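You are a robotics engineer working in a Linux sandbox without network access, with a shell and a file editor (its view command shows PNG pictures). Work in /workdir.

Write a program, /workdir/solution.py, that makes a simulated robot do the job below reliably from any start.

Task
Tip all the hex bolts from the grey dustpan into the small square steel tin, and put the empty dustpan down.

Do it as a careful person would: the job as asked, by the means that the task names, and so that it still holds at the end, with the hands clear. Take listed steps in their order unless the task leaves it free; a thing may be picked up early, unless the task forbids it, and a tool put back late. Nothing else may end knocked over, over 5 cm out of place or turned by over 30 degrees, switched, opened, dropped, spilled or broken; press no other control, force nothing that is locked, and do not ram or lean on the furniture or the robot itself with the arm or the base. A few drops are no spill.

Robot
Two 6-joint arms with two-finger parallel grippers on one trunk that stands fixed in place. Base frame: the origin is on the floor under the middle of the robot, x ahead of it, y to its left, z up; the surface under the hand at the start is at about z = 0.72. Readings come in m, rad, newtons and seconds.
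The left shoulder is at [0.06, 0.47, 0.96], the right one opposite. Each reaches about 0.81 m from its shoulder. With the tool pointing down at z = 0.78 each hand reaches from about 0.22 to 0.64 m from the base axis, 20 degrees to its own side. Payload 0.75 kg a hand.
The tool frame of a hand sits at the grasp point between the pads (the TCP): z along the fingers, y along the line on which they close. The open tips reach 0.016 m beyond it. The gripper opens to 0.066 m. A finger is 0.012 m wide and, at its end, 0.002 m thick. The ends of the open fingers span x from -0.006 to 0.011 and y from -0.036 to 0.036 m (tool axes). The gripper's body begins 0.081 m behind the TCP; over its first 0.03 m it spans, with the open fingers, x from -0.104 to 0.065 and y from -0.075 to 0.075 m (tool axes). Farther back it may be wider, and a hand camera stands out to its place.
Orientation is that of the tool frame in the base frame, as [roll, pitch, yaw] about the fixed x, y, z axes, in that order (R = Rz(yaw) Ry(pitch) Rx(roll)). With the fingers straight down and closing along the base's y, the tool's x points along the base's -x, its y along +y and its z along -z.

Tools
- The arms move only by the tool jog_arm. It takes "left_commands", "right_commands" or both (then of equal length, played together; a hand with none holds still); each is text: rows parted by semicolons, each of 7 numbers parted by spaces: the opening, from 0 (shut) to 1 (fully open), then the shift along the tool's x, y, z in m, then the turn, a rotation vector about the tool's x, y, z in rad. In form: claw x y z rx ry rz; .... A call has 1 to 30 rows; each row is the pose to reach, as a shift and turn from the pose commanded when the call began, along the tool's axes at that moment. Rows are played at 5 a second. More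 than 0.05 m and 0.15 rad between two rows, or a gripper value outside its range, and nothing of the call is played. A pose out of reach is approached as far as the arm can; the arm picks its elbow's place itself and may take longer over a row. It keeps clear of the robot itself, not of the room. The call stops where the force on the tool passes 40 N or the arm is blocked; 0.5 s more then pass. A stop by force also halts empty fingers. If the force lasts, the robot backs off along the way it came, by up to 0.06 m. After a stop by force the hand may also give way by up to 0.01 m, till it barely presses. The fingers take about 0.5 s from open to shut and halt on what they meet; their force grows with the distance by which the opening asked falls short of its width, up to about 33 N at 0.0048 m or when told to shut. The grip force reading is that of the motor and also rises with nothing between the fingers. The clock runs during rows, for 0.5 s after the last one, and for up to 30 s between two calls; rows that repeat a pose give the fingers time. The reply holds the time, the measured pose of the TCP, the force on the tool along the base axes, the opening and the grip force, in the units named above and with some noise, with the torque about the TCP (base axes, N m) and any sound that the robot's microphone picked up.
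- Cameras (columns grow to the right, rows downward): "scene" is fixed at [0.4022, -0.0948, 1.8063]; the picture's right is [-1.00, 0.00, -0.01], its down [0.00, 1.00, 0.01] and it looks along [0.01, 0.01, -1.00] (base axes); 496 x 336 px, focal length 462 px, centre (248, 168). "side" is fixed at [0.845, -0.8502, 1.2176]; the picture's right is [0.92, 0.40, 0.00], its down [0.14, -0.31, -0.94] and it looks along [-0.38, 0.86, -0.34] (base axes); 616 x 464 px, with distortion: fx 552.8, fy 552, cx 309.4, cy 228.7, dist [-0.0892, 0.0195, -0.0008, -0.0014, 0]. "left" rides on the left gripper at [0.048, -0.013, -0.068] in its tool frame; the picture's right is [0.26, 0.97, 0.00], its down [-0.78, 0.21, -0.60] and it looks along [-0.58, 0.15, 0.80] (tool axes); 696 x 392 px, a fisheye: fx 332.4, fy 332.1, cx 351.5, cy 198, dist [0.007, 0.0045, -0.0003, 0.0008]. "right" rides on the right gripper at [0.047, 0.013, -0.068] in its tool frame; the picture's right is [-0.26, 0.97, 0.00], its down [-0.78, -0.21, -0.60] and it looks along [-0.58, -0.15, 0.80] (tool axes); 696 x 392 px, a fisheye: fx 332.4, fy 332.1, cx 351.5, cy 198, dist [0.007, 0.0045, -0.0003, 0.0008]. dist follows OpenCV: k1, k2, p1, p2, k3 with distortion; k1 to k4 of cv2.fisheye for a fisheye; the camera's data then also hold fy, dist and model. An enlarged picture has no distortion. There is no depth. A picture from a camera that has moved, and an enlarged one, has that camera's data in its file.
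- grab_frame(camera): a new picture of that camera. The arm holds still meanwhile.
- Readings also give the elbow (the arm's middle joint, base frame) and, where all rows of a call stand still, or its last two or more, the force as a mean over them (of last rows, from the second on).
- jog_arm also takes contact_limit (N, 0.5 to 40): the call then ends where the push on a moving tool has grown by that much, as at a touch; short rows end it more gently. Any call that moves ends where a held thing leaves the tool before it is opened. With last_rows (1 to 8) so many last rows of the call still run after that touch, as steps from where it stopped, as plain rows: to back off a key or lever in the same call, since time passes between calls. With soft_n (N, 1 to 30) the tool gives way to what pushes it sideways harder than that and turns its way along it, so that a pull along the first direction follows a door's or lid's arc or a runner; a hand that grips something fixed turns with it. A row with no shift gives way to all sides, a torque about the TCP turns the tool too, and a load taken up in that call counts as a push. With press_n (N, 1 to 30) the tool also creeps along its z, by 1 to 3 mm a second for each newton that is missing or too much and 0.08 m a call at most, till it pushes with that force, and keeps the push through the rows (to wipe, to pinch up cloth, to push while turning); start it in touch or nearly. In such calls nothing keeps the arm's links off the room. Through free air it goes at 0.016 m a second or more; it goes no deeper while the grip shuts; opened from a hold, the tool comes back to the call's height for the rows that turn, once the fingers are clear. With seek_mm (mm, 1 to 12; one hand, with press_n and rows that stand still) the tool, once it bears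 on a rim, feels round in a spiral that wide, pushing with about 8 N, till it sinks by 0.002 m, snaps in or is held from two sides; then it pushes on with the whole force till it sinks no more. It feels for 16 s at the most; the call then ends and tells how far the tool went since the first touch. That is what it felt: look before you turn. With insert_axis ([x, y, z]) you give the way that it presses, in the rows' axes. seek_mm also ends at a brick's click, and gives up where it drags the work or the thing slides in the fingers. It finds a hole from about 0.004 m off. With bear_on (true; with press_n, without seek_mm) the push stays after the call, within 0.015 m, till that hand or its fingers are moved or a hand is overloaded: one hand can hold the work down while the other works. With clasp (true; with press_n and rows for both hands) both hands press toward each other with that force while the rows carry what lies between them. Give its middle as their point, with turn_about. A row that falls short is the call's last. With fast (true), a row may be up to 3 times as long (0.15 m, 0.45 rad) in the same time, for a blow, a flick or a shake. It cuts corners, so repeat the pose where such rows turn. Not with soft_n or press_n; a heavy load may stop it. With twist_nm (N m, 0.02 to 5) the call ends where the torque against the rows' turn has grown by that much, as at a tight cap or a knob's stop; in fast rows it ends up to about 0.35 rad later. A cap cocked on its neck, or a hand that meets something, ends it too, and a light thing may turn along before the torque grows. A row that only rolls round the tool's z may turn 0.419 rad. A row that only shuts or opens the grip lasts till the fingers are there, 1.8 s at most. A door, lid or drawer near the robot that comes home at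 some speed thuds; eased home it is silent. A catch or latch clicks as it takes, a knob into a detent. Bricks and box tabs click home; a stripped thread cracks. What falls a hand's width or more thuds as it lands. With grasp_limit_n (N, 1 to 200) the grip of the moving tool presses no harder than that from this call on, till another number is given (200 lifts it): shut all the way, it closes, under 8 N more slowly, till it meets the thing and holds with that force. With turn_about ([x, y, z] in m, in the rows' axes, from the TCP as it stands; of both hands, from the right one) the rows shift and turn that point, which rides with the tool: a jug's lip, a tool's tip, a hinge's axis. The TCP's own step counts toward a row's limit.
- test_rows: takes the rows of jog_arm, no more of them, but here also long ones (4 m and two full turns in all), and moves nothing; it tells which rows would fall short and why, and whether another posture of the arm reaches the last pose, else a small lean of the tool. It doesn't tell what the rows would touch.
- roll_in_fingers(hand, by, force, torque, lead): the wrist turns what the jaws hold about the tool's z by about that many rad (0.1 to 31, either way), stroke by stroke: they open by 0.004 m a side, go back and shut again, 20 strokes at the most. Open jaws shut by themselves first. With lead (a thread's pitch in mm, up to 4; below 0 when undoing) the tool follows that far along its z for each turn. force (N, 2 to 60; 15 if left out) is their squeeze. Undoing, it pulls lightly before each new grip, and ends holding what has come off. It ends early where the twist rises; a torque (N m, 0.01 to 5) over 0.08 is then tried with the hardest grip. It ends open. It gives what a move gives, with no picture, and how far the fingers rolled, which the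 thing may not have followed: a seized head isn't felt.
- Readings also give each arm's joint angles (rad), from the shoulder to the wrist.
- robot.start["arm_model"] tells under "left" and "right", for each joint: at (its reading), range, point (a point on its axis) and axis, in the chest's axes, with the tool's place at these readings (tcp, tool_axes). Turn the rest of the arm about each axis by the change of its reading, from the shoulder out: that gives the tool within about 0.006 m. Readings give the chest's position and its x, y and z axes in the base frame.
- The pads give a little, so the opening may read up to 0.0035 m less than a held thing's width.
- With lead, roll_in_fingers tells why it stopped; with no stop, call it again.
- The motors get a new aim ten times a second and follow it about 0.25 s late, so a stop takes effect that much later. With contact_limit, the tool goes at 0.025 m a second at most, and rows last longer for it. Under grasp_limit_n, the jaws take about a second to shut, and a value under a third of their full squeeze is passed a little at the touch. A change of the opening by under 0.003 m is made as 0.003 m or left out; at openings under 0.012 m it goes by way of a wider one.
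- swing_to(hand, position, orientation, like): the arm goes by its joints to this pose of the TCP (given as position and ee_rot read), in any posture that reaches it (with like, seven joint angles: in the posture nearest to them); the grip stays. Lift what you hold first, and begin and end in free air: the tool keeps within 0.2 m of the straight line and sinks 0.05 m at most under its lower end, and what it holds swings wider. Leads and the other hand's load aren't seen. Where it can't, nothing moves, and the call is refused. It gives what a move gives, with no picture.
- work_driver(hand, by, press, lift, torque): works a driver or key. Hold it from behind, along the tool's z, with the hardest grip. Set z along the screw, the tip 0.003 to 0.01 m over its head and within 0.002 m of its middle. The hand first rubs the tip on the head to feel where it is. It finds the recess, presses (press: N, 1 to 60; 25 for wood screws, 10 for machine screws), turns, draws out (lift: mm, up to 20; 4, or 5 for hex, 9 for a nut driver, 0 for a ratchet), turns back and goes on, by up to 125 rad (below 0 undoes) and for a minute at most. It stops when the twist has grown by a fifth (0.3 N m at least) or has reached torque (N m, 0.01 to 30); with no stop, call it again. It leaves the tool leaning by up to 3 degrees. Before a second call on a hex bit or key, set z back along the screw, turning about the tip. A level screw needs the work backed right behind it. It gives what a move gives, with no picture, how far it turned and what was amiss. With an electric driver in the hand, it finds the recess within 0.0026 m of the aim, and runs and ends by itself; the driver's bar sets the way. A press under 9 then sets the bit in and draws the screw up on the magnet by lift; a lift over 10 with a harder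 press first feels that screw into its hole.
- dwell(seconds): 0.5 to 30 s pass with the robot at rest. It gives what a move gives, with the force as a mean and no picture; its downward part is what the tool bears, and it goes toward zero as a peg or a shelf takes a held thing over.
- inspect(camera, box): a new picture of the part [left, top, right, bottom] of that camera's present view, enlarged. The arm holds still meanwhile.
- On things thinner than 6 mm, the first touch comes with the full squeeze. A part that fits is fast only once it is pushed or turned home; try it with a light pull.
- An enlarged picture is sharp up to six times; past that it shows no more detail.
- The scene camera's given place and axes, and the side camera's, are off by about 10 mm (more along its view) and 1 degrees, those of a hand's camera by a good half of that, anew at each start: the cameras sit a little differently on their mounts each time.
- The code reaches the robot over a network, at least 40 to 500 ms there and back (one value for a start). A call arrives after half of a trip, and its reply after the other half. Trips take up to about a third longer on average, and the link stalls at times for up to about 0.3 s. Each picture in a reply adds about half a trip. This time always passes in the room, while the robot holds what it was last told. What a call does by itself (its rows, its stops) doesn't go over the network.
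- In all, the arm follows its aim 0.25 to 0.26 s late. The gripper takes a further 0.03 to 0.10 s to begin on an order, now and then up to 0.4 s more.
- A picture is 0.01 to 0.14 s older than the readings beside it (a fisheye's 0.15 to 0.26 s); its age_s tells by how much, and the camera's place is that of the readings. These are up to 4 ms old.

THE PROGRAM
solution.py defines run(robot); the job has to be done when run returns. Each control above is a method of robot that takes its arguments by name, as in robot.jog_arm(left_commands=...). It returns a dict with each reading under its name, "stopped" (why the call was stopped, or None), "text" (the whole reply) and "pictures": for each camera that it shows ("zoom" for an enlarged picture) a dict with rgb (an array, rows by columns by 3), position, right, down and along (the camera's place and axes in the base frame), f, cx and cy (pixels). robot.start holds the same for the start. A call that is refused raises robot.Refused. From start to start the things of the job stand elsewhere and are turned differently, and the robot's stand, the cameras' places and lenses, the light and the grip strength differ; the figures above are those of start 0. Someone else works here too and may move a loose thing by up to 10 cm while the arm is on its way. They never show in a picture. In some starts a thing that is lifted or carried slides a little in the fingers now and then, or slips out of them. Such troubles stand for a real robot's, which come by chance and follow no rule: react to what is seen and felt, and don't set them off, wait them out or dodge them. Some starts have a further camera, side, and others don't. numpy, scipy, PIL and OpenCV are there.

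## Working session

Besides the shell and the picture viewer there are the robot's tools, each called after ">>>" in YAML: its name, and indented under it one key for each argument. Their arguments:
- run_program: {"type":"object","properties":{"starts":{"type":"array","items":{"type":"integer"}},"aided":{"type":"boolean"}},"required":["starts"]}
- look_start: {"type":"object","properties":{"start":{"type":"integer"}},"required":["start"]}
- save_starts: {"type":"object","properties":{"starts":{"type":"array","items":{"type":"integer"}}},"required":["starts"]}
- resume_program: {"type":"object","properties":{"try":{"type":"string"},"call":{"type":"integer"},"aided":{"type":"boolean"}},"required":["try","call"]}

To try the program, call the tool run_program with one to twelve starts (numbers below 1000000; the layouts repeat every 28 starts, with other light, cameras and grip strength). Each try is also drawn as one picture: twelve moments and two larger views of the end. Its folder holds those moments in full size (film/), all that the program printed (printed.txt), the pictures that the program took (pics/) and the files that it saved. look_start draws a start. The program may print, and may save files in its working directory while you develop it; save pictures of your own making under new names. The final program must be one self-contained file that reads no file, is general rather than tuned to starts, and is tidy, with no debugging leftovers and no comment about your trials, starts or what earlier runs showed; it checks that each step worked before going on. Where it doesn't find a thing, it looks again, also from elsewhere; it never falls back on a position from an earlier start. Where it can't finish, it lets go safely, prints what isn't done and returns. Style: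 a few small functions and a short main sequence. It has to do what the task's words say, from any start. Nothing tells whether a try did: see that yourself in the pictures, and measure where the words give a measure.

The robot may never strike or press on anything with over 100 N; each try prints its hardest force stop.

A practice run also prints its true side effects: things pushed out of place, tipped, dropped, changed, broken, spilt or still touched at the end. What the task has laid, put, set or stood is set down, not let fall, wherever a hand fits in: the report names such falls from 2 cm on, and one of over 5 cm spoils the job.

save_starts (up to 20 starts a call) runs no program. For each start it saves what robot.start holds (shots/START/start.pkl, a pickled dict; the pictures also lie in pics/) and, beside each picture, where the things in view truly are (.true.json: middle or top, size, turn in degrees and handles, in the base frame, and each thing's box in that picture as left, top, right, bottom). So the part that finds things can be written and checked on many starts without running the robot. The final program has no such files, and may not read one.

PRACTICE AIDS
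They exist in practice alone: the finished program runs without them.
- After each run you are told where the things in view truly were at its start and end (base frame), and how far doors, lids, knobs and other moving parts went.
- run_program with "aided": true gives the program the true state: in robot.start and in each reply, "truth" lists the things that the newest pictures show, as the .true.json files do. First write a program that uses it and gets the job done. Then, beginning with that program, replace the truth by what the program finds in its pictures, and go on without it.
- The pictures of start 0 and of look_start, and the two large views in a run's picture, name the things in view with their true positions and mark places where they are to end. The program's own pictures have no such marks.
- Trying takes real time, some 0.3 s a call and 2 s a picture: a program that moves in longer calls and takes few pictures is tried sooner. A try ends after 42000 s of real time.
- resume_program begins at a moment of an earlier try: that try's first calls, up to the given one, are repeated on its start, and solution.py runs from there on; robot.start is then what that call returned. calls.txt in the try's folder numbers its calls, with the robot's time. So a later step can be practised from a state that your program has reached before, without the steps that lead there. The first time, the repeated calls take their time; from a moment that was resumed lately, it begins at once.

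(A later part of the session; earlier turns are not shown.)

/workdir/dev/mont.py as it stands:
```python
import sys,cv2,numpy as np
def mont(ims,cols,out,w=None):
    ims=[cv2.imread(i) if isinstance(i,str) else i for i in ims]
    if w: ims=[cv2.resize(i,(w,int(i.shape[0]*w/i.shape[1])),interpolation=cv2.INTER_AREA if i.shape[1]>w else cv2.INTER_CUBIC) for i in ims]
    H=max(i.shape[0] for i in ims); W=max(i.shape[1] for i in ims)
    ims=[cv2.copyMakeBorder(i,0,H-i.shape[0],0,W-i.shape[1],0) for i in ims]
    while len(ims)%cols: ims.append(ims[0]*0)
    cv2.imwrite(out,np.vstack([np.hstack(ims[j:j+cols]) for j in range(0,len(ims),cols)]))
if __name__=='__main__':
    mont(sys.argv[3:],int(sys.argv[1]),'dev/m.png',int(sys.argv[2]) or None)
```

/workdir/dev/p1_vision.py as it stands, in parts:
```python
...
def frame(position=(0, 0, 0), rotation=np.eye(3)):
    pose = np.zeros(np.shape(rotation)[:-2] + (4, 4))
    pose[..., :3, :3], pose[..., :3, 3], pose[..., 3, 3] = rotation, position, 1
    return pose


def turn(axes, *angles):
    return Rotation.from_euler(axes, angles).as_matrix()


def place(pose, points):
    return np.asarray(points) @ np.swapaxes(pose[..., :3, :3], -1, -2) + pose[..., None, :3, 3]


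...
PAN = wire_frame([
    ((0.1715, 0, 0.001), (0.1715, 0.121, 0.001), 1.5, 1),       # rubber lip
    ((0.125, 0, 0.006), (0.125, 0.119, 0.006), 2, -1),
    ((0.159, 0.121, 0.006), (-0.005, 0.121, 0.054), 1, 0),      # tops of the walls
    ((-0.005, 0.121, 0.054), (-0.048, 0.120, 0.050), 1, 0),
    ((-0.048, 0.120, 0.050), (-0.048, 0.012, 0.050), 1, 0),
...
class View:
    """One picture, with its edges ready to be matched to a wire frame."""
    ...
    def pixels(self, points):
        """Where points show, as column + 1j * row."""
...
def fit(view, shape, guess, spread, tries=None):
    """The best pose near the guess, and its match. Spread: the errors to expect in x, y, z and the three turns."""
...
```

```bash
cd /workdir; cat dev/base.py; echo ------; cat dev/kin.py; echo ------; cat dev/t_search.py; echo -----; cat dev/reach.py; echo ----; diff dev/base.py solution.py
```

```text
import pickle
import numpy as np, cv2
from scipy.spatial.transform import Rotation as Rot

def unit(v): return np.asarray(v,float)/np.linalg.norm(v)
def rz(a): return Rot.from_rotvec([0,0,a]).as_matrix()
def ry(a): return Rot.from_rotvec([0,a,0]).as_matrix()
def rx(a): return Rot.from_rotvec([a,0,0]).as_matrix()
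D=np.radians
def tool(heading,lean):
    """heading: where tool -x points; lean>0: fingers point toward heading"""
    return rz(heading)@ry(-lean)@np.diag([-1.,1,-1])

def project(c,P):
    P=np.asarray(P,float)
    A=np.array([c['right'],c['down'],c['along']]); q=(P-np.array(c['position']))@A.T
    m=c.get('model'); fy=c.get('fy',c['f'])
    if m=='fisheye':
        r=np.hypot(q[...,0],q[...,1])+1e-12; th=np.arctan2(r,q[...,2]); k=c['dist']
        d=th*(1+k[0]*th**2+k[1]*th**4+k[2]*th**6+k[3]*th**8)
        x,y=q[...,0]/r*d,q[...,1]/r*d
    else:
        x,y=q[...,0]/q[...,2],q[...,1]/q[...,2]
        if m=='radial':
            k1,k2,p1,p2,k3=c['dist']; r2=x*x+y*y; g=1+k1*r2+k2*r2**2+k3*r2**3
            x,y=x*g+2*p1*x*y+p2*(r2+2*x*x),y*g+p1*(r2+2*y*y)+2*p2*x*y
    return np.stack([c['f']*x+c['cx'],fy*y+c['cy']],-1)

class Arm:
    def __init__(s,robot,side):
        s.robot,s.side=robot,side; s.last=robot.start; s.grip=1.0
    @property
    def p(s): return np.array(s.last[s.side+'_position'])
    @property
    def R(s): return Rot.from_euler('xyz',s.last[s.side+'_ee_rot']).as_matrix()
    def path(s,poses,step=0.03,turn=0.1,grip=None,**kw):
        if grip is not None: s.grip=grip
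        seq=[]; p0,R0=s.p,s.R
        for p,R in poses:
            rv=Rot.from_matrix(R0.T@R).as_rotvec()
            n=max(1,int(np.ceil(max(np.linalg.norm(p-p0)/step,np.linalg.norm(rv)/turn))))
            for i in range(1,n+1): seq.append((p0+(p-p0)*i/n,R0@Rot.from_rotvec(rv*i/n).as_matrix()))
            p0,R0=np.array(p,float),R
        p0,R0=s.p,s.R
        for i in range(0,len(seq),30):
            rows=[[s.grip,*(R0.T@(p-p0)),*Rot.from_matrix(R0.T@R).as_rotvec()] for p,R in seq[i:i+30]]
            s.last=s.robot.jog_arm(**{s.side+'_commands':'; '.join(' '.join(f'{v:.5f}' for v in r) for r in rows)},**kw)
            p0,R0=seq[i:i+30][-1]
            if s.last['stopped']: print('STOP',s.last['stopped']); break
        return s.last
    def go(s,p,R=None,**kw): return s.path([(np.array(p,float),s.R if R is None else R)],**kw)
    def hold(s,grip,n=4,**kw):
        s.grip=grip
        s.last=s.robot.jog_arm(**{s.side+'_commands':'; '.join([f'{grip} 0 0 0 0 0 0']*n)},**kw); return s.last
    def show(s,tag=''):
        l=s.last; k=s.side
        print(tag,'t',l['time'],'p',l[k+'_position'],'q',l[k+'_joint angles'],'F',l[k+'_wrist_force'],'T',l[k+'_wrist_torque'],'w',l[k+'_width'],l[k+'_grip_force'])
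def truth(r,name): return [t for t in r['truth'] if t['name']==name]
def zoom(robot,cam,c,P,half):
    uv=project(c,P); h,w=c['rgb'].shape[:2]
    return robot.inspect(camera=cam,box=[int(max(0,uv[0]-half)),int(max(0,uv[1]-half*h/w)),int(min(w,uv[0]+half)),int(min(h,uv[1]+half*h/w))])

LOG=[]
class Arm2(Arm):
    """tracks the commanded pose"""
    def __init__(s,robot,side):
        super().__init__(robot,side); s.cp,s.cR=s.p,s.R
    def play(s,poses,step=0.03,turn=0.1,grip=None,**kw):
        if grip is not None: s.grip=grip
        seq=[]; p0,R0=s.cp,s.cR
        for p,R in poses:
            rv=Rot.from_matrix(R0.T@R).as_rotvec()
            n=max(1,int(np.ceil(max(np.linalg.norm(p-p0)/step,np.linalg.norm(rv)/turn))))
            for i in range(1,n+1): seq.append((p0+(p-p0)*i/n,R0@Rot.from_rotvec(rv*i/n).as_matrix()))
            p0,R0=np.array(p,float),R
        for i in range(0,len(seq),30):
            rows=[[s.grip,*(s.cR.T@(p-s.cp)),*Rot.from_matrix(s.cR.T@R).as_rotvec()] for p,R in seq[i:i+30]]
            s.last=s.robot.jog_arm(**{s.side+'_commands':'; '.join(' '.join(f'{v:.5f}' for v in r) for r in rows)},**kw)
            s.cp,s.cR=seq[i:i+30][-1]
            if s.last['stopped']:
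                print('STOP',s.last['stopped']); s.cp,s.cR=s.p,s.R; break
        LOG.append((s.side,s.cp,s.cR,{k:v for k,v in s.last.items() if k!='pictures'}))
        return s.last
    def reach(s,p,R,tol=0.004,n=4,**kw):
        s.play([(np.array(p,float),R)],**kw)
        for i in range(n):
            e=p-s.p; dR=R@s.R.T
            if s.last['stopped'] or (np.linalg.norm(e)<tol and Rot.from_matrix(dR).magnitude()<0.02): break
            s.play([(s.cp+e,dR@s.cR)],**kw)
def rep(a,tag):
    t=truth(a.last,'dustpan'); k=a.side
    z=a.R[:,2]; hd=np.arctan2(a.R[0,1],a.R[1,1])*-1; lean=np.degrees(np.arctan2(z@rz(hd)[:,0],-z[2])); roll=np.degrees(np.arcsin(a.R[2,1]))
    o=f"{tag:9s} t{a.last['time']:5.1f} p{a.p} hd{np.degrees(hd):.1f} lean{lean:.1f} roll{roll:.1f} w{a.last[k+'_width']} {a.last[k+'_grip_force']}"
    if t:
        t=t[0]; c=np.array(t['centre']); d=np.array(t['handles'][0])-c
        pitch=np.degrees(np.arctan2(d[2],-d@rz(hd)[:,0])-np.arctan2(0.017,0.1185))
        Rp=rz(D(t['yaw']) if pitch<70 else hd)@ry(D(pitch))
        o+=f" | yaw{t['yaw']} tilt{t['tilt']} pitch{pitch:.1f} foot{t['foot_top_z'][0]} tcp@pan{np.round(1000*Rp.T@(a.p-c))}"
        o+=' b'+''.join(str(np.round(1000*Rp.T@(np.array(b['centre'])-c)).astype(int)) for b in truth(a.last,'hex bolt'))
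    print(o)

def rep2(a,tag,Rrel):
    """Rrel: tool in pan frame at the grasp"""
    t=truth(a.last,'dustpan')[0]; k=a.side; Rk=a.R@Rrel.T
    e=Rot.from_matrix(Rk).as_euler('ZYX',degrees=True)
    c=np.array(t['centre']); u=np.array(t['handles'][0])-c
    # pan frame from the handle vector and the tilt
    best=None
    hv=unit([-0.1185,0,0.017]); R0=Rot.align_vectors([unit(u)],[Rk@hv])[0].as_matrix()@Rk
    for r in np.arange(-40,40,0.5):
        R=Rot.from_rotvec(unit(u)*D(r)).as_matrix()@R0
        err=(np.degrees(np.arccos(R[2,2]))-t['tilt'])**2+0.002*r*r
        for b in truth(a.last,'hex bolt'):
            if b['centre'][2]>0.735 or t['tilt']<30: err+=0.5*min(4,abs(1000*(R.T@(np.array(b['centre'])-c))[2]+21.5))**2
        if best is None or err<best[0]: best=(err,R)
    Rp=best[1]; d=Rot.from_matrix(Rk.T@Rp).as_rotvec(degrees=True)
    print(f"{tag:8s} t{a.last['time']:5.1f} kin ypr{np.round(e)} w{a.last[k+'_width']} {a.last[k+'_grip_force']} tilt{t['tilt']} foot{t['foot_top_z'][0]} dev{np.round(d)} tcp{np.round(1000*Rp.T@(a.p-c))} b"+''.join(str(np.round(1000*Rp.T@(np.array(b['centre'])-c)).astype(int)) for b in truth(a.last,'hex bolt')))
------
from base import *
from scipy.optimize import least_squares
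S=pickle.load(open('/workdir/shots/0/start.pkl','rb'))
def fk(q,side='right'):
    m=S['arm_model'][side]; R=np.eye(3); t=np.zeros(3)
    for qi,at,ax,pt in zip(q,m['at'],m['axis'],m['point']):
        Ri=Rot.from_rotvec(np.array(ax)*(qi-at)).as_matrix(); pt=np.array(pt)
        t=t+R@(pt-Ri@pt); R=R@Ri
    return R@np.array(m['tcp'])+t+[0,0,0.96], R@np.array(m['tool_axes']).T
def ik(p,R,q0,side='right'):
    idx=[0,1,3,4,5,6]; q0=np.array(q0,float)
    def f(x):
        q=q0.copy(); q[idx]=x; a,B=fk(q,side)
        return np.r_[a-p,0.2*Rot.from_matrix(B@R.T).as_rotvec()]
    r=least_squares(f,q0[idx]); q=q0.copy(); q[idx]=r.x
    return q,np.linalg.norm(r.fun)
------
from p1_vision import *
import pickle,json,glob,time,sys
from multiprocessing import Pool
cv2.setNumThreads(1)
def one(a):
    i,cam=a
    s=pickle.load(open(f'../shots/{i}/start.pkl','rb')); d={}
    if cam not in s['pictures']: return ''
    for f in glob.glob(f'../shots/{i}/pics/*.true.json'):
        for t in json.load(open(f))['things']: d[t['name']]=t
    v=View(s['pictures'][cam]); o=f'{i:3d} {cam}'
    for n,sh,per in (('dustpan',PAN,360),('drip tray',TIN,180)):
        t0=time.time(); p,m=search(v,sh); t=d[n]
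        e=p[:3,3]-[*t['centre'][:2],.72]; y=(np.degrees(heading(p[:3,0]))-t['yaw']+per/2)%per-per/2
        o+=f' | {m:.2f} e{np.round(e*1000).astype(int)} yaw{y:5.1f} tilt{np.degrees(np.arccos(p[2,2])):4.1f} {time.time()-t0:.1f}s'+(' BAD' if np.hypot(*e[:2])>.05 or abs(y)>10 else '')
    return o
if __name__=='__main__':
    with Pool(2) as p:
        for o in p.imap(one,[(i,sys.argv[1]) for i in range(int(sys.argv[2]))]): print(o)
-----
from kin import *
import json,glob
np.set_printoptions(precision=2,suppress=True,linewidth=170)
SH=np.array([0.06,-0.47,0.96])
def layouts():
    out=[]
    for i in range(28):
        d={}
        for f in glob.glob(f'/workdir/shots/{i}/pics/*.true.json'):
            for t in json.load(open(f))['things']: d[t['name']]=t
        out.append((np.array(d['dustpan']['centre']),np.array(d['drip tray']['centre'])))
    return out
G=np.array([-0.012,0.119,0.026]); E=np.array([0.165,-0.095,0.0])
def pose(tin,pitch,roll,psi,lean,z=0.785):
    Rp=rz(psi)@rx(D(roll))@ry(D(pitch)); Rrel=rz(np.pi).T@tool(0,D(lean))
    o=np.r_[tin[:2],z]-Rp@E
    return o+Rp@G,Rp@Rrel,o,Rp
if __name__=='__main__':
  for lean in (25,35):
    print('lean',lean)
    for tin in [(0.46,0.11),(0.577,-0.007),(0.298,0.105),(0.357,0.154),(0.445,-0.094)]:
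        print(' tin',tin,np.hypot(tin[0]-.06,tin[1]+.47).round(3))
        for pitch,roll in [(0,5),(20,7),(45,12),(70,15),(95,15)]:
            ok=[]
            for psi in range(90,280,5):
                p,R,o,Rp=pose(np.array(tin),pitch,roll,D(psi),lean); w=p-0.2*R[:,2]
                if np.linalg.norm(w-SH)<0.59 and (w[0]>0.25 or w[2]>0.92): ok.append(psi)
            p,R,o,Rp=pose(np.array(tin),pitch,roll,0,lean); w=p-0.2*R[:,2]-np.r_[tin,0]
            print('   ',pitch,roll,'wrist off',w,'psi',ok[:1],ok[-1:])
----
117a118,143
> import sys
> def run(robot):
>     np.set_printoptions(precision=3,suppress=True)
>     sys.stdout=open('out.txt','w',buffering=1)
>     A=Arm2(robot,'right')
>     Rrel=rz(np.pi).T@tool(0,D(25)); gl=np.array([-0.012,0.119,-0.006])
>     def where():
>         t=truth(A.last,'dustpan')[0]; Rp=rz(D(t['yaw'])); return np.array(t['centre'])+Rp@gl,Rp@Rrel
>     for attempt in range(3):
>         g,R1=where()
>         A.play([(g-0.15*R1[:,2],R1)],turn=0.14,grip=0.7)
>         robot.grab_frame(camera='right'); g,R1=where()
>         A.reach(g-0.07*R1[:,2],R1); robot.grab_frame(camera='right')
>         A.reach(g,R1,step=0.015)
>         A.hold(0.0); rep2(A,'closed',Rrel); robot.grab_frame(camera='right')
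>         for dz in (0.04,0.07,0.1):
>             A.play([(g+[0,0,dz],R1)],step=0.01); rep2(A,'lifted',Rrel)
>             if A.last['stopped']: break
>         if A.last['stopped']: continue
>         for dy in (0.08,-0.02,0.08,0):
>             A.play([(g+[-0.05,dy,0.11],R1)],step=0.015); rep2(A,'carry',Rrel)
>             if A.last['stopped']: break
>         if A.last['stopped']: continue
>         A.play([(g+[0,0,0.0],R1)],step=0.01); rep2(A,'down',Rrel)
>         A.hold(0.7); A.play([(g-0.15*R1[:,2],R1)])
>         return
```

```bash
cd /workdir; ls runs/008_start1/pics runs/007_start6/pics; python3 dev/mont.py 2 700 start0/pics/000_scene.png start0/pics/000_side.png start0/pics/000_right.png start0/pics/000_left.png; cat runs/008_start1/calls.txt | cut -c1-150 | head -30
```

```text
runs/007_start6/pics:
000_left.json
000_left.png
000_right.json
000_right.png
000_scene.json
000_scene.png
000_side.json
000_side.png
002_right.json
002_right.png
006_right.json
006_right.png
010_right.json
010_right.png
015_side.json
015_side.png
016_right.json
016_right.png
024_side.json
024_side.png
029_side.json
029_side.png

runs/008_start1/pics:
000_left.json
000_left.png
000_right.json
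000_right.png
000_scene.json
000_scene.png
000_side.json
000_side.png
002_right.json
002_right.png
006_right.json
006_right.png
010_right.json
010_right.png
1 3.2 s jog_arm
2 3.4 s grab_frame
3 4.8 s jog_arm
4 5.7 s jog_arm
5 5.9 s grab_frame
6 7.7 s jog_arm
7 8.6 s jog_arm
8 10.3 s jog_arm
9 10.5 s grab_frame
10 12.1 s jog_arm
11 13.6 s jog_arm
12 14.8 s jog_arm
13 16.9 s jog_arm
14 19.0 s jog_arm
15 21.1 s jog_arm
16 23.0 s jog_arm
17 26.3 s jog_arm
18 28.0 s jog_arm
19 29.9 s jog_arm
```

View /workdir/dev/m.png

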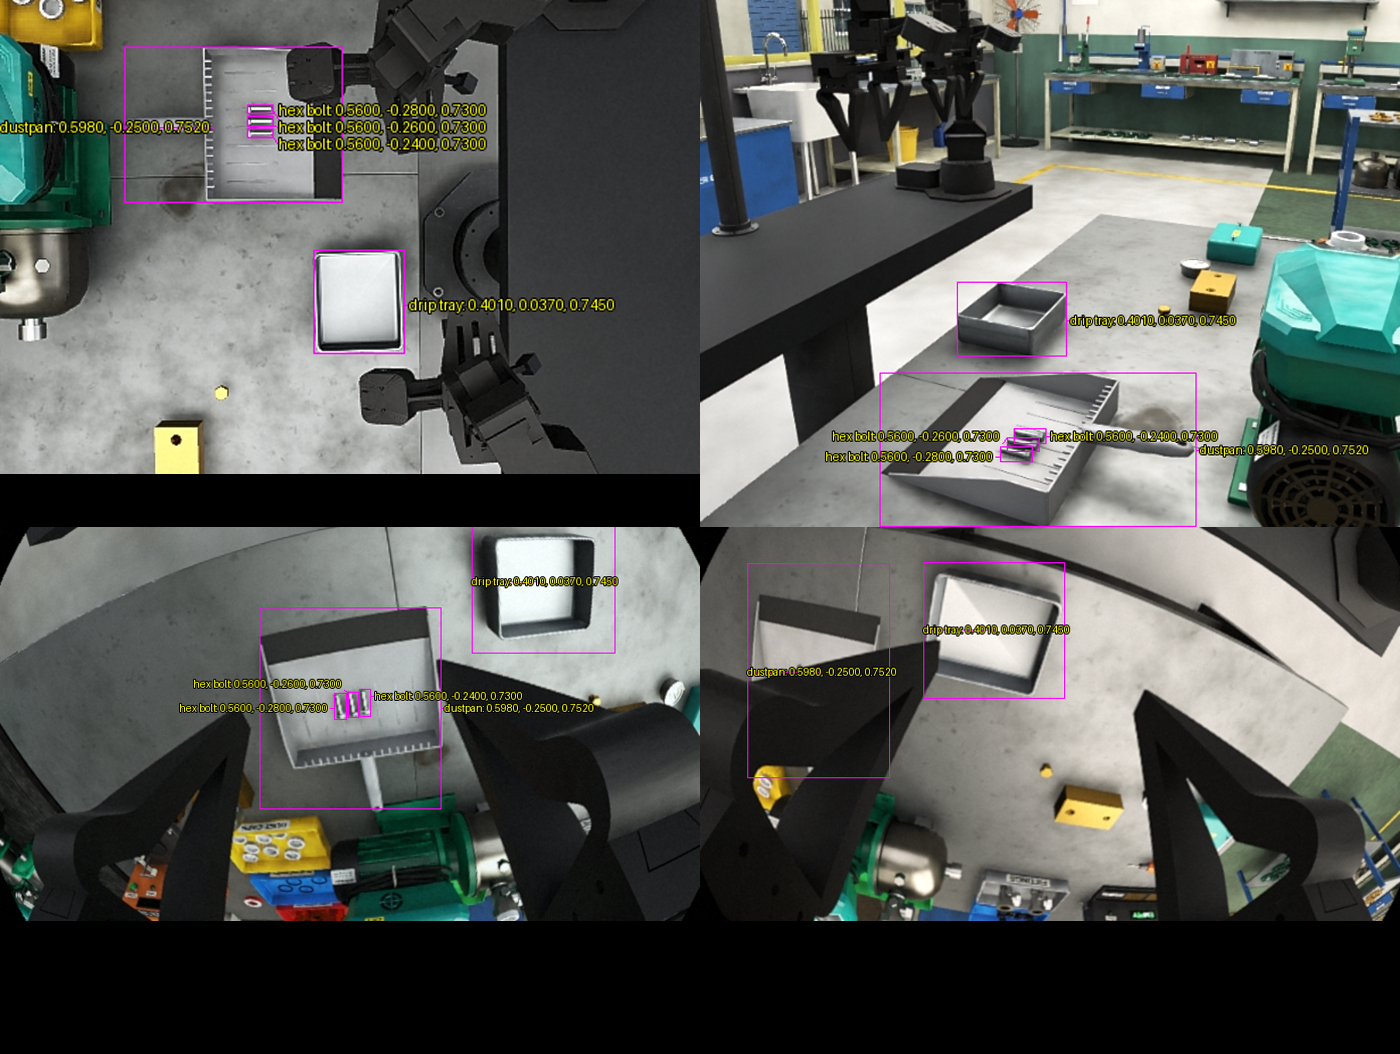

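```bash
cd /workdir; python3 dev/mont.py 2 696 runs/008_start1/pics/002_right.png runs/008_start1/pics/006_right.png runs/008_start1/pics/010_right.png runs/007_start6/pics/016_right.png runs/007_start6/pics/024_side.png runs/007_start6/pics/029_side.png; cat runs/008_start1/pics/010_right.json
```

```text
{"position": [0.491, -0.4063, 0.7874], "right": [0.2436, 0.9627, 0.118], "down": [0.4491, -0.2198, 0.866], "along": [0.8596, -0.1579, -0.4858], "f": 332.4, "cx": 351.5, "cy": 198.0, "fy": 332.1, "dist": [0.007, 0.0045, -0.0003, 0.0008], "model": "fisheye", "age_s": 0.223}
```

View /workdir/dev/m.png

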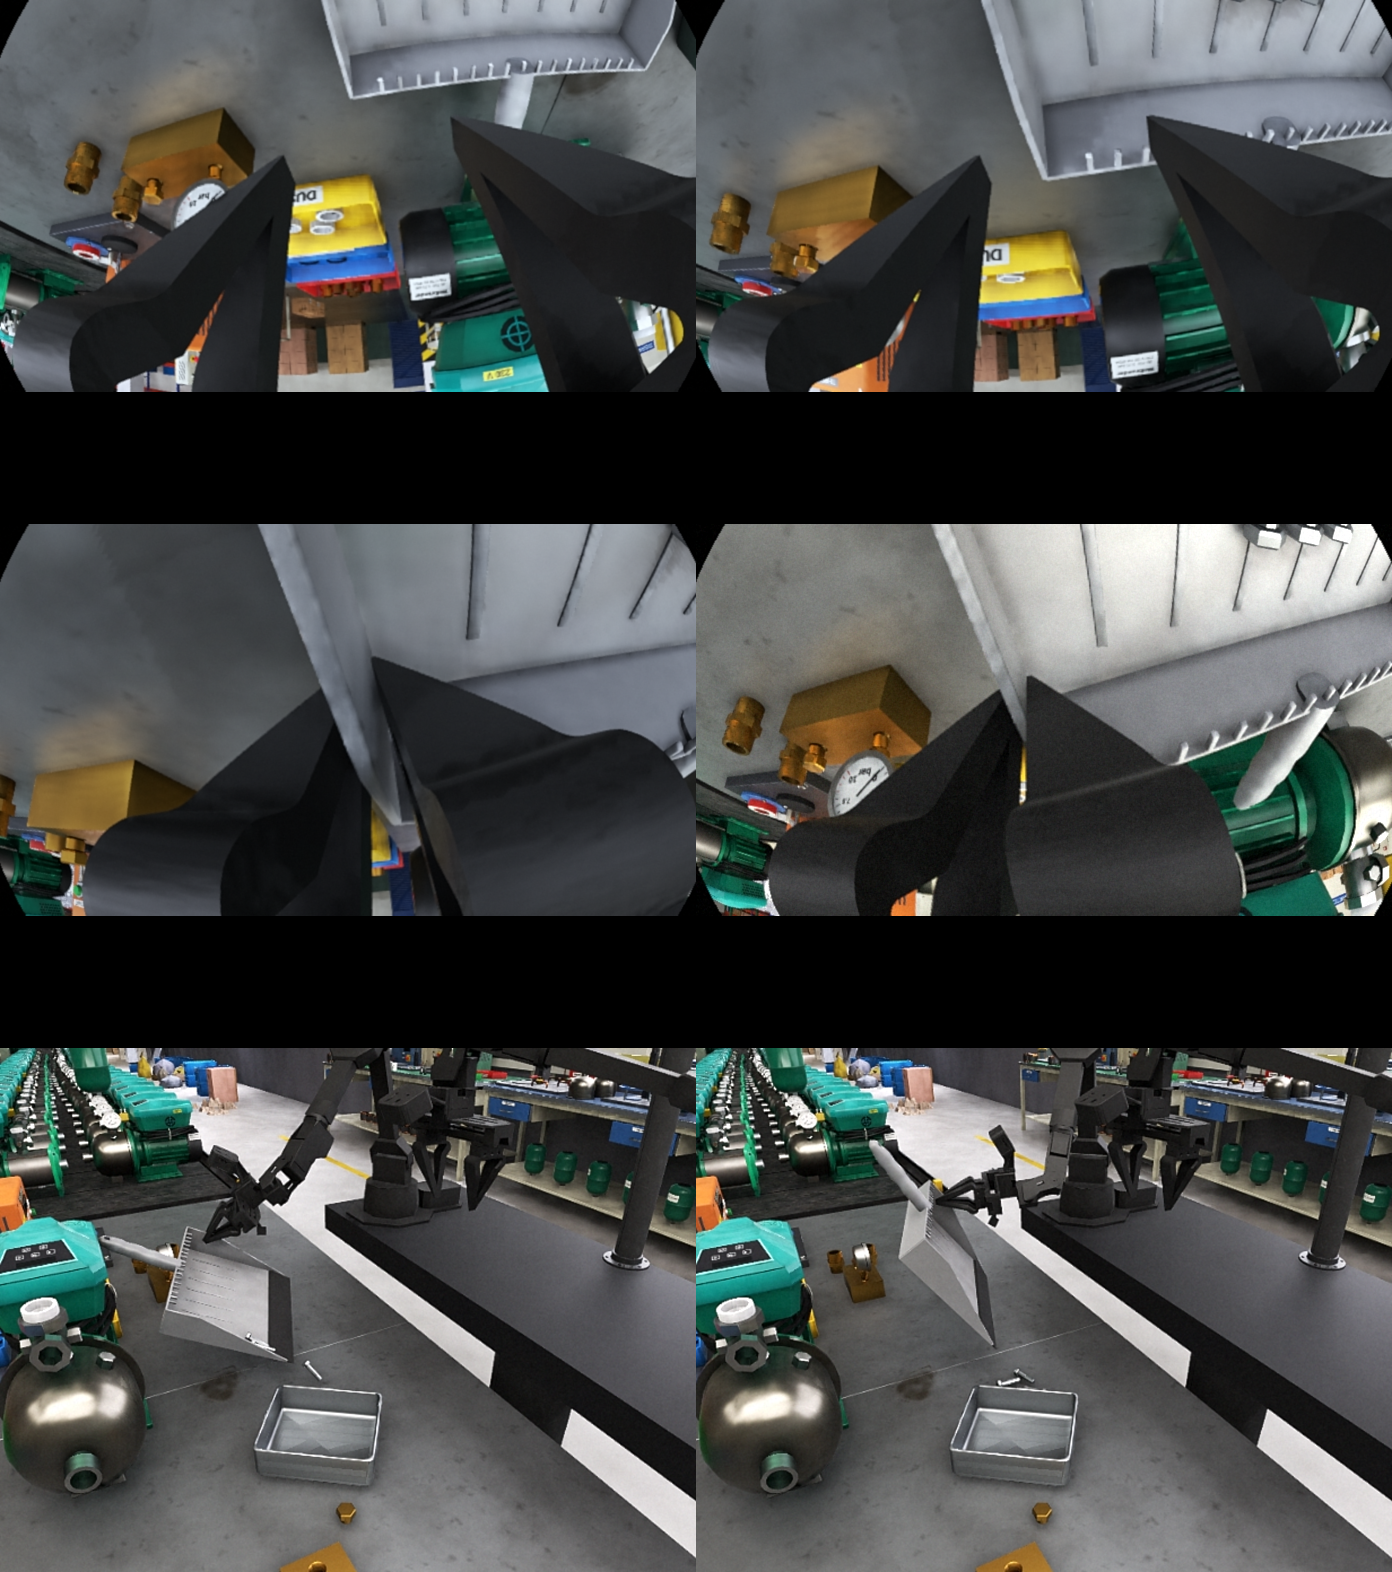

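```bash
cd /workdir/dev; cat > util.py <<'EOF'
from p1_vision import *
import json,glob,pickle,time,sys
from PIL import Image
np.set_printoptions(precision=3,suppress=True,linewidth=170)
cv2.setNumThreads(1)
def load(png):
    c=json.load(open(png[:-4]+'.json')); c['rgb']=np.array(Image.open(png).convert('RGB')); return c
def things(i):
    d={}
    for f in glob.glob(f'/workdir/shots/{i}/pics/*.true.json'):
        for t in json.load(open(f))['things']: d[t['name']]=t
    return d
def draw(view,items,scale=1):
    im=cv2.resize(view.camera['rgb'],None,fx=scale,fy=scale,interpolation=cv2.INTER_CUBIC).copy()
    for shape,pose,col in items:
        for z in view.pixels(place(pose,shape[:,:3])):
            if abs(z)<3000: cv2.circle(im,(int(((z.real+.5)*scale-.5)*16),int(((z.imag+.5)*scale-.5)*16)),20,col,-1,cv2.LINE_AA,4)
    return im
def sheet(ims,cols,name='/workdir/dev/m.png',width=None):
    if width: ims=[cv2.resize(i,(width,int(i.shape[0]*width/i.shape[1])),interpolation=cv2.INTER_AREA) for i in ims]
    h=max(i.shape[0] for i in ims); w=max(i.shape[1] for i in ims)
    o=np.zeros((h*((len(ims)+cols-1)//cols),w*cols,3),np.uint8)
    for k,i in enumerate(ims):
        if i.ndim==2: i=np.dstack([i]*3)
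        o[k//cols*h:k//cols*h+i.shape[0],k%cols*w:k%cols*w+i.shape[1]]=i
    Image.fromarray(o).save(name)
def ypr(p): return Rotation.from_matrix(p[:3,:3]).as_euler('ZYX',degrees=True)
EOF
cat > t_near.py <<'EOF'
from util import *
ims=[]
for s in (1,2,3,5,6,9):
    t=things(s)['dustpan']; g=frame((*t['centre'][:2],.72),turn('z',np.pi))
    for f in sorted(glob.glob(f'../runs/008_start{s}/pics/*_right.png'))[:4]:
        v=View(load(f)); t0=time.time()
        first=f.endswith('000_right.png')
        p,m=fit(v,PAN,g,(0.03,0.03,0.02,0.06,0.06,0.08) if first else (0.015,0.015,0.01,0.05,0.05,0.06))
        print(s,f[-13:],f'{m:.2f}',np.round(1000*(p[:3,3]-g[:3,3])),np.round(ypr(p),1),f'{time.time()-t0:.1f}')
        if s in(1,3,6): ims.append(draw(v,[(PAN,p,(255,0,0))]))
sheet(ims,3,width=600)
EOF
OMP_NUM_THREADS=1 python3 t_near.py
```

```text
Traceback (most recent call last):
  File "/workdir/dev/t_near.py", line 8, in <module>
    p,m=fit(v,PAN,g,(0.03,0.03,0.02,0.06,0.06,0.08) if first else (0.015,0.015,0.01,0.05,0.05,0.06))
        ~~~^^^^^^^^^^^^^^^^^^^^^^^^^^^^^^^^^^^^^^^^^^^^^^^^^^^^^^^^^^^^^^^^^^^^^^^^^^^^^^^^^^^^^^^^^
  File "/workdir/dev/p1_vision.py", line 128, in fit
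    reach = np.linalg.norm(guess[:3, 3] - view.eye) / view.camera["f"]
                           ~~~~~~~~~~~~~^~~~~~~~~~
ValueError: operands could not be broadcast together with shapes (1,4) (3,) 
```

View /workdir/dev/m.png

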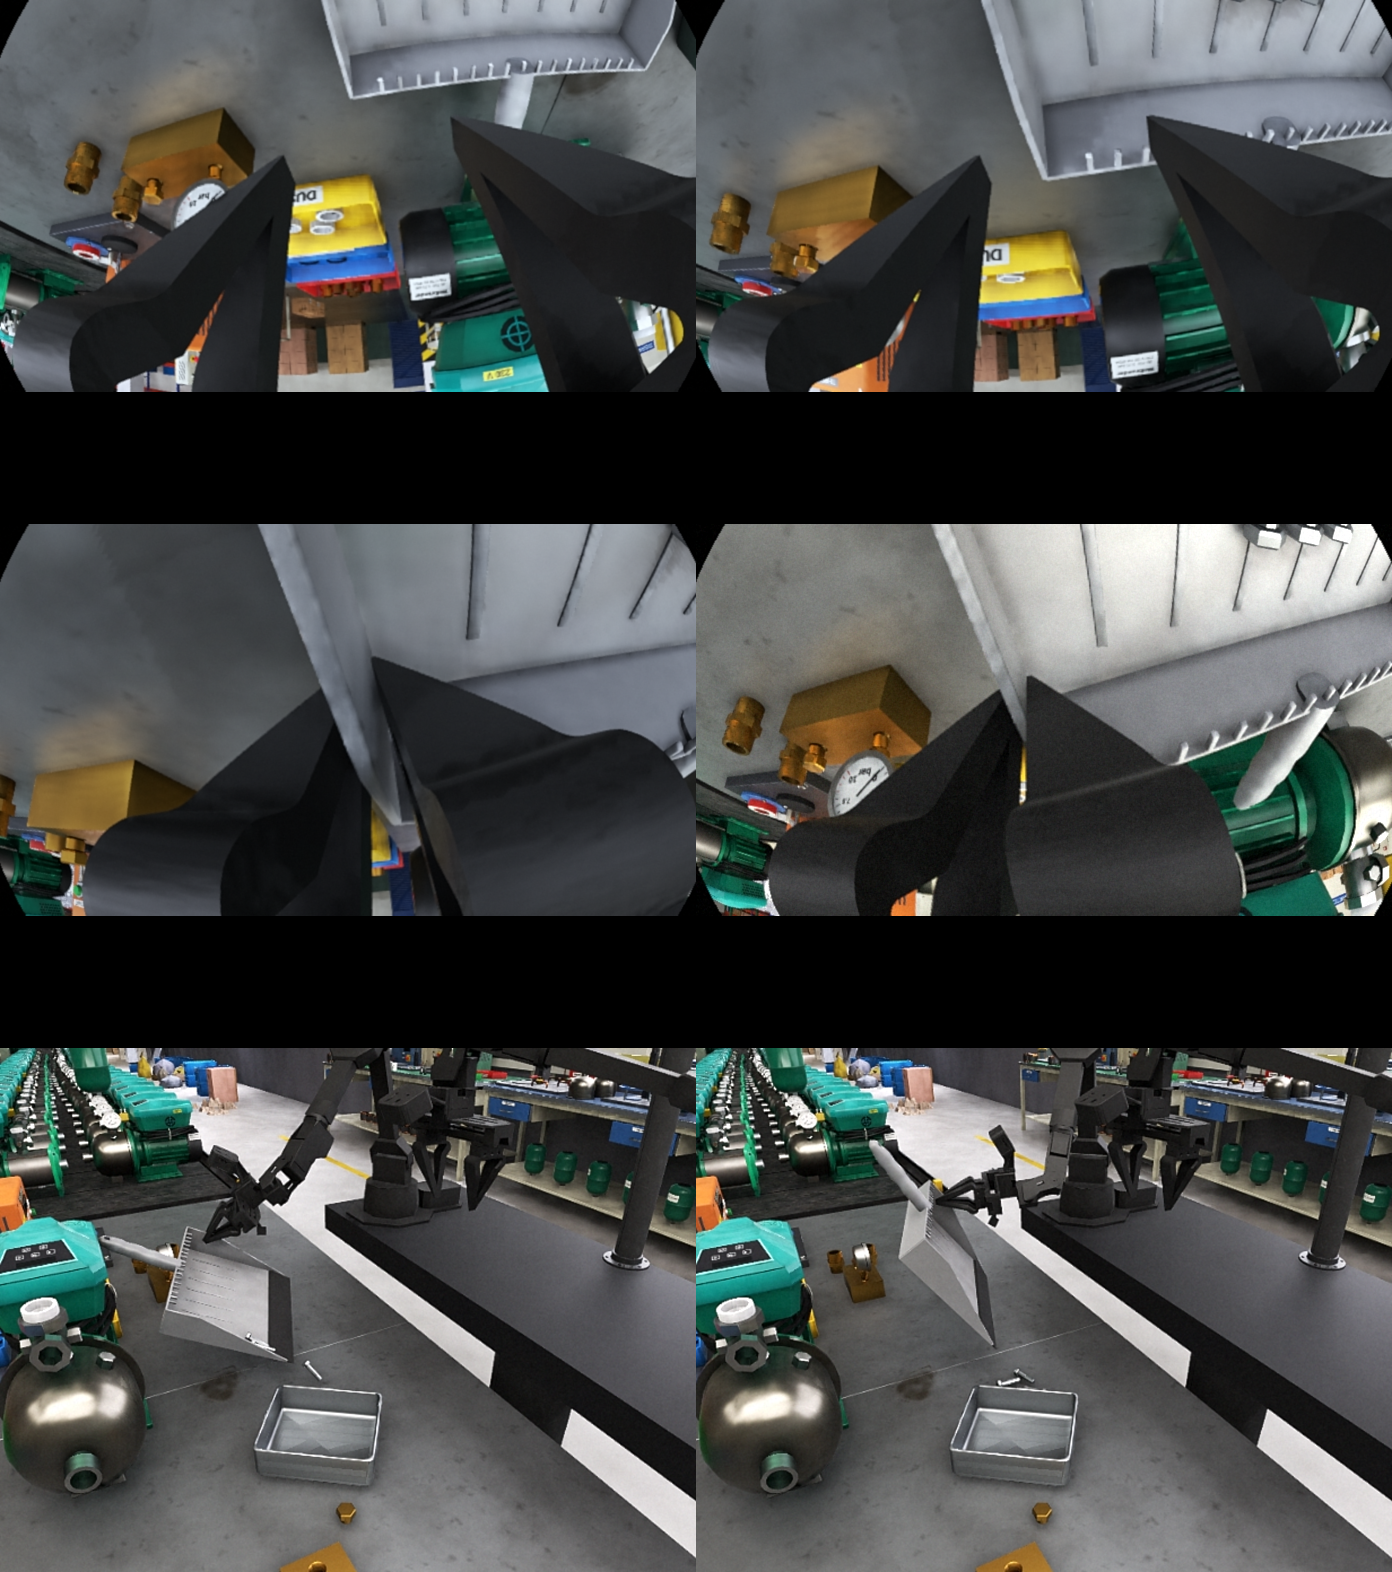

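```bash
cd /workdir/dev; python3 - <<'EOF'
s=open('p1_vision.py').read()
s=s.replace('''def turn(axes, *angles):
    return Rotation.from_euler(axes, angles).as_matrix()''','''def turn(axes, *angles):
    return Rotation.from_euler(axes, angles).as_matrix().reshape(3, 3)''')
open('p1_vision.py','w').write(s)
EOF
OMP_NUM_THREADS=1 python3 t_near.py
```

```text
1 000_right.png 0.78 [-38.  33. -18.] [-178.5   -6.7   -1.6] 0.6
1 002_right.png 0.22 [-9.  2.  6.] [176.2   1.4  -1.6] 0.5
1 006_right.png 0.15 [ 1. -5.  2.] [177.2  -2.2  -2.5] 0.5
1 010_right.png 0.09 [12.  5. -2.] [179.8  -1.   -3.5] 0.5
2 000_right.png 0.69 [8. 9. 6.] [178.8   1.3  -0.9] 0.6
2 002_right.png 0.22 [7. 0. 5.] [179.9   4.4  -2.2] 0.5
2 005_right.png 0.14 [14. -0.  2.] [179.2  -1.7  -2. ] 0.6
2 010_right.png 0.10 [-6.  2. 11.] [-178.8    3.2   -0.9] 0.5
3 000_right.png 0.79 [16. 20. 27.] [-175.3    0.7    2.3] 0.6
3 002_right.png 0.23 [-25.  -3.   1.] [-174.7    3.3    6.3] 0.5
3 006_right.png 0.17 [-18.  -2.  -6.] [-174.2   -1.5    4.9] 0.5
3 010_right.png 0.12 [ 4. -1. -7.] [178.   -4.6   5.1] 0.5
5 000_right.png 0.76 [ 10. -45.   6.] [178.    0.3   5.3] 0.5
5 002_right.png 0.23 [-11.  -5. -14.] [-179.8    0.8    4.8] 0.5
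5 006_right.png 0.17 [ -4.   3. -18.] [-178.5   -1.4    3.1] 0.5
5 010_right.png 0.12 [-13.   5.  -7.] [-176.9   -1.3    0.8] 0.5
6 000_right.png 0.77 [ -7.   2. -11.] [178.8  -2.    0.3] 0.5
6 002_right.png 0.26 [ 0. -4.  4.] [176.5   1.7   0.3] 0.6
6 006_right.png 0.19 [ 1. -7.  4.] [178.4   3.2  -2.4] 0.5
6 010_right.png 0.14 [ 8. -8. -0.] [179.3   2.2  -2.1] 0.6
9 000_right.png 0.61 [-24.  39. -10.] [-179.1   -3.4   -2.8] 0.5
9 002_right.png 0.23 [-8.  6.  5.] [176.1   1.4  -1.1] 0.5
9 005_right.png 0.16 [10. -4. -6.] [177.4  -2.4  -3.4] 0.5
9 010_right.png 0.08 [-1.  3.  2.] [179.7   2.7  -2.5] 0.5
```

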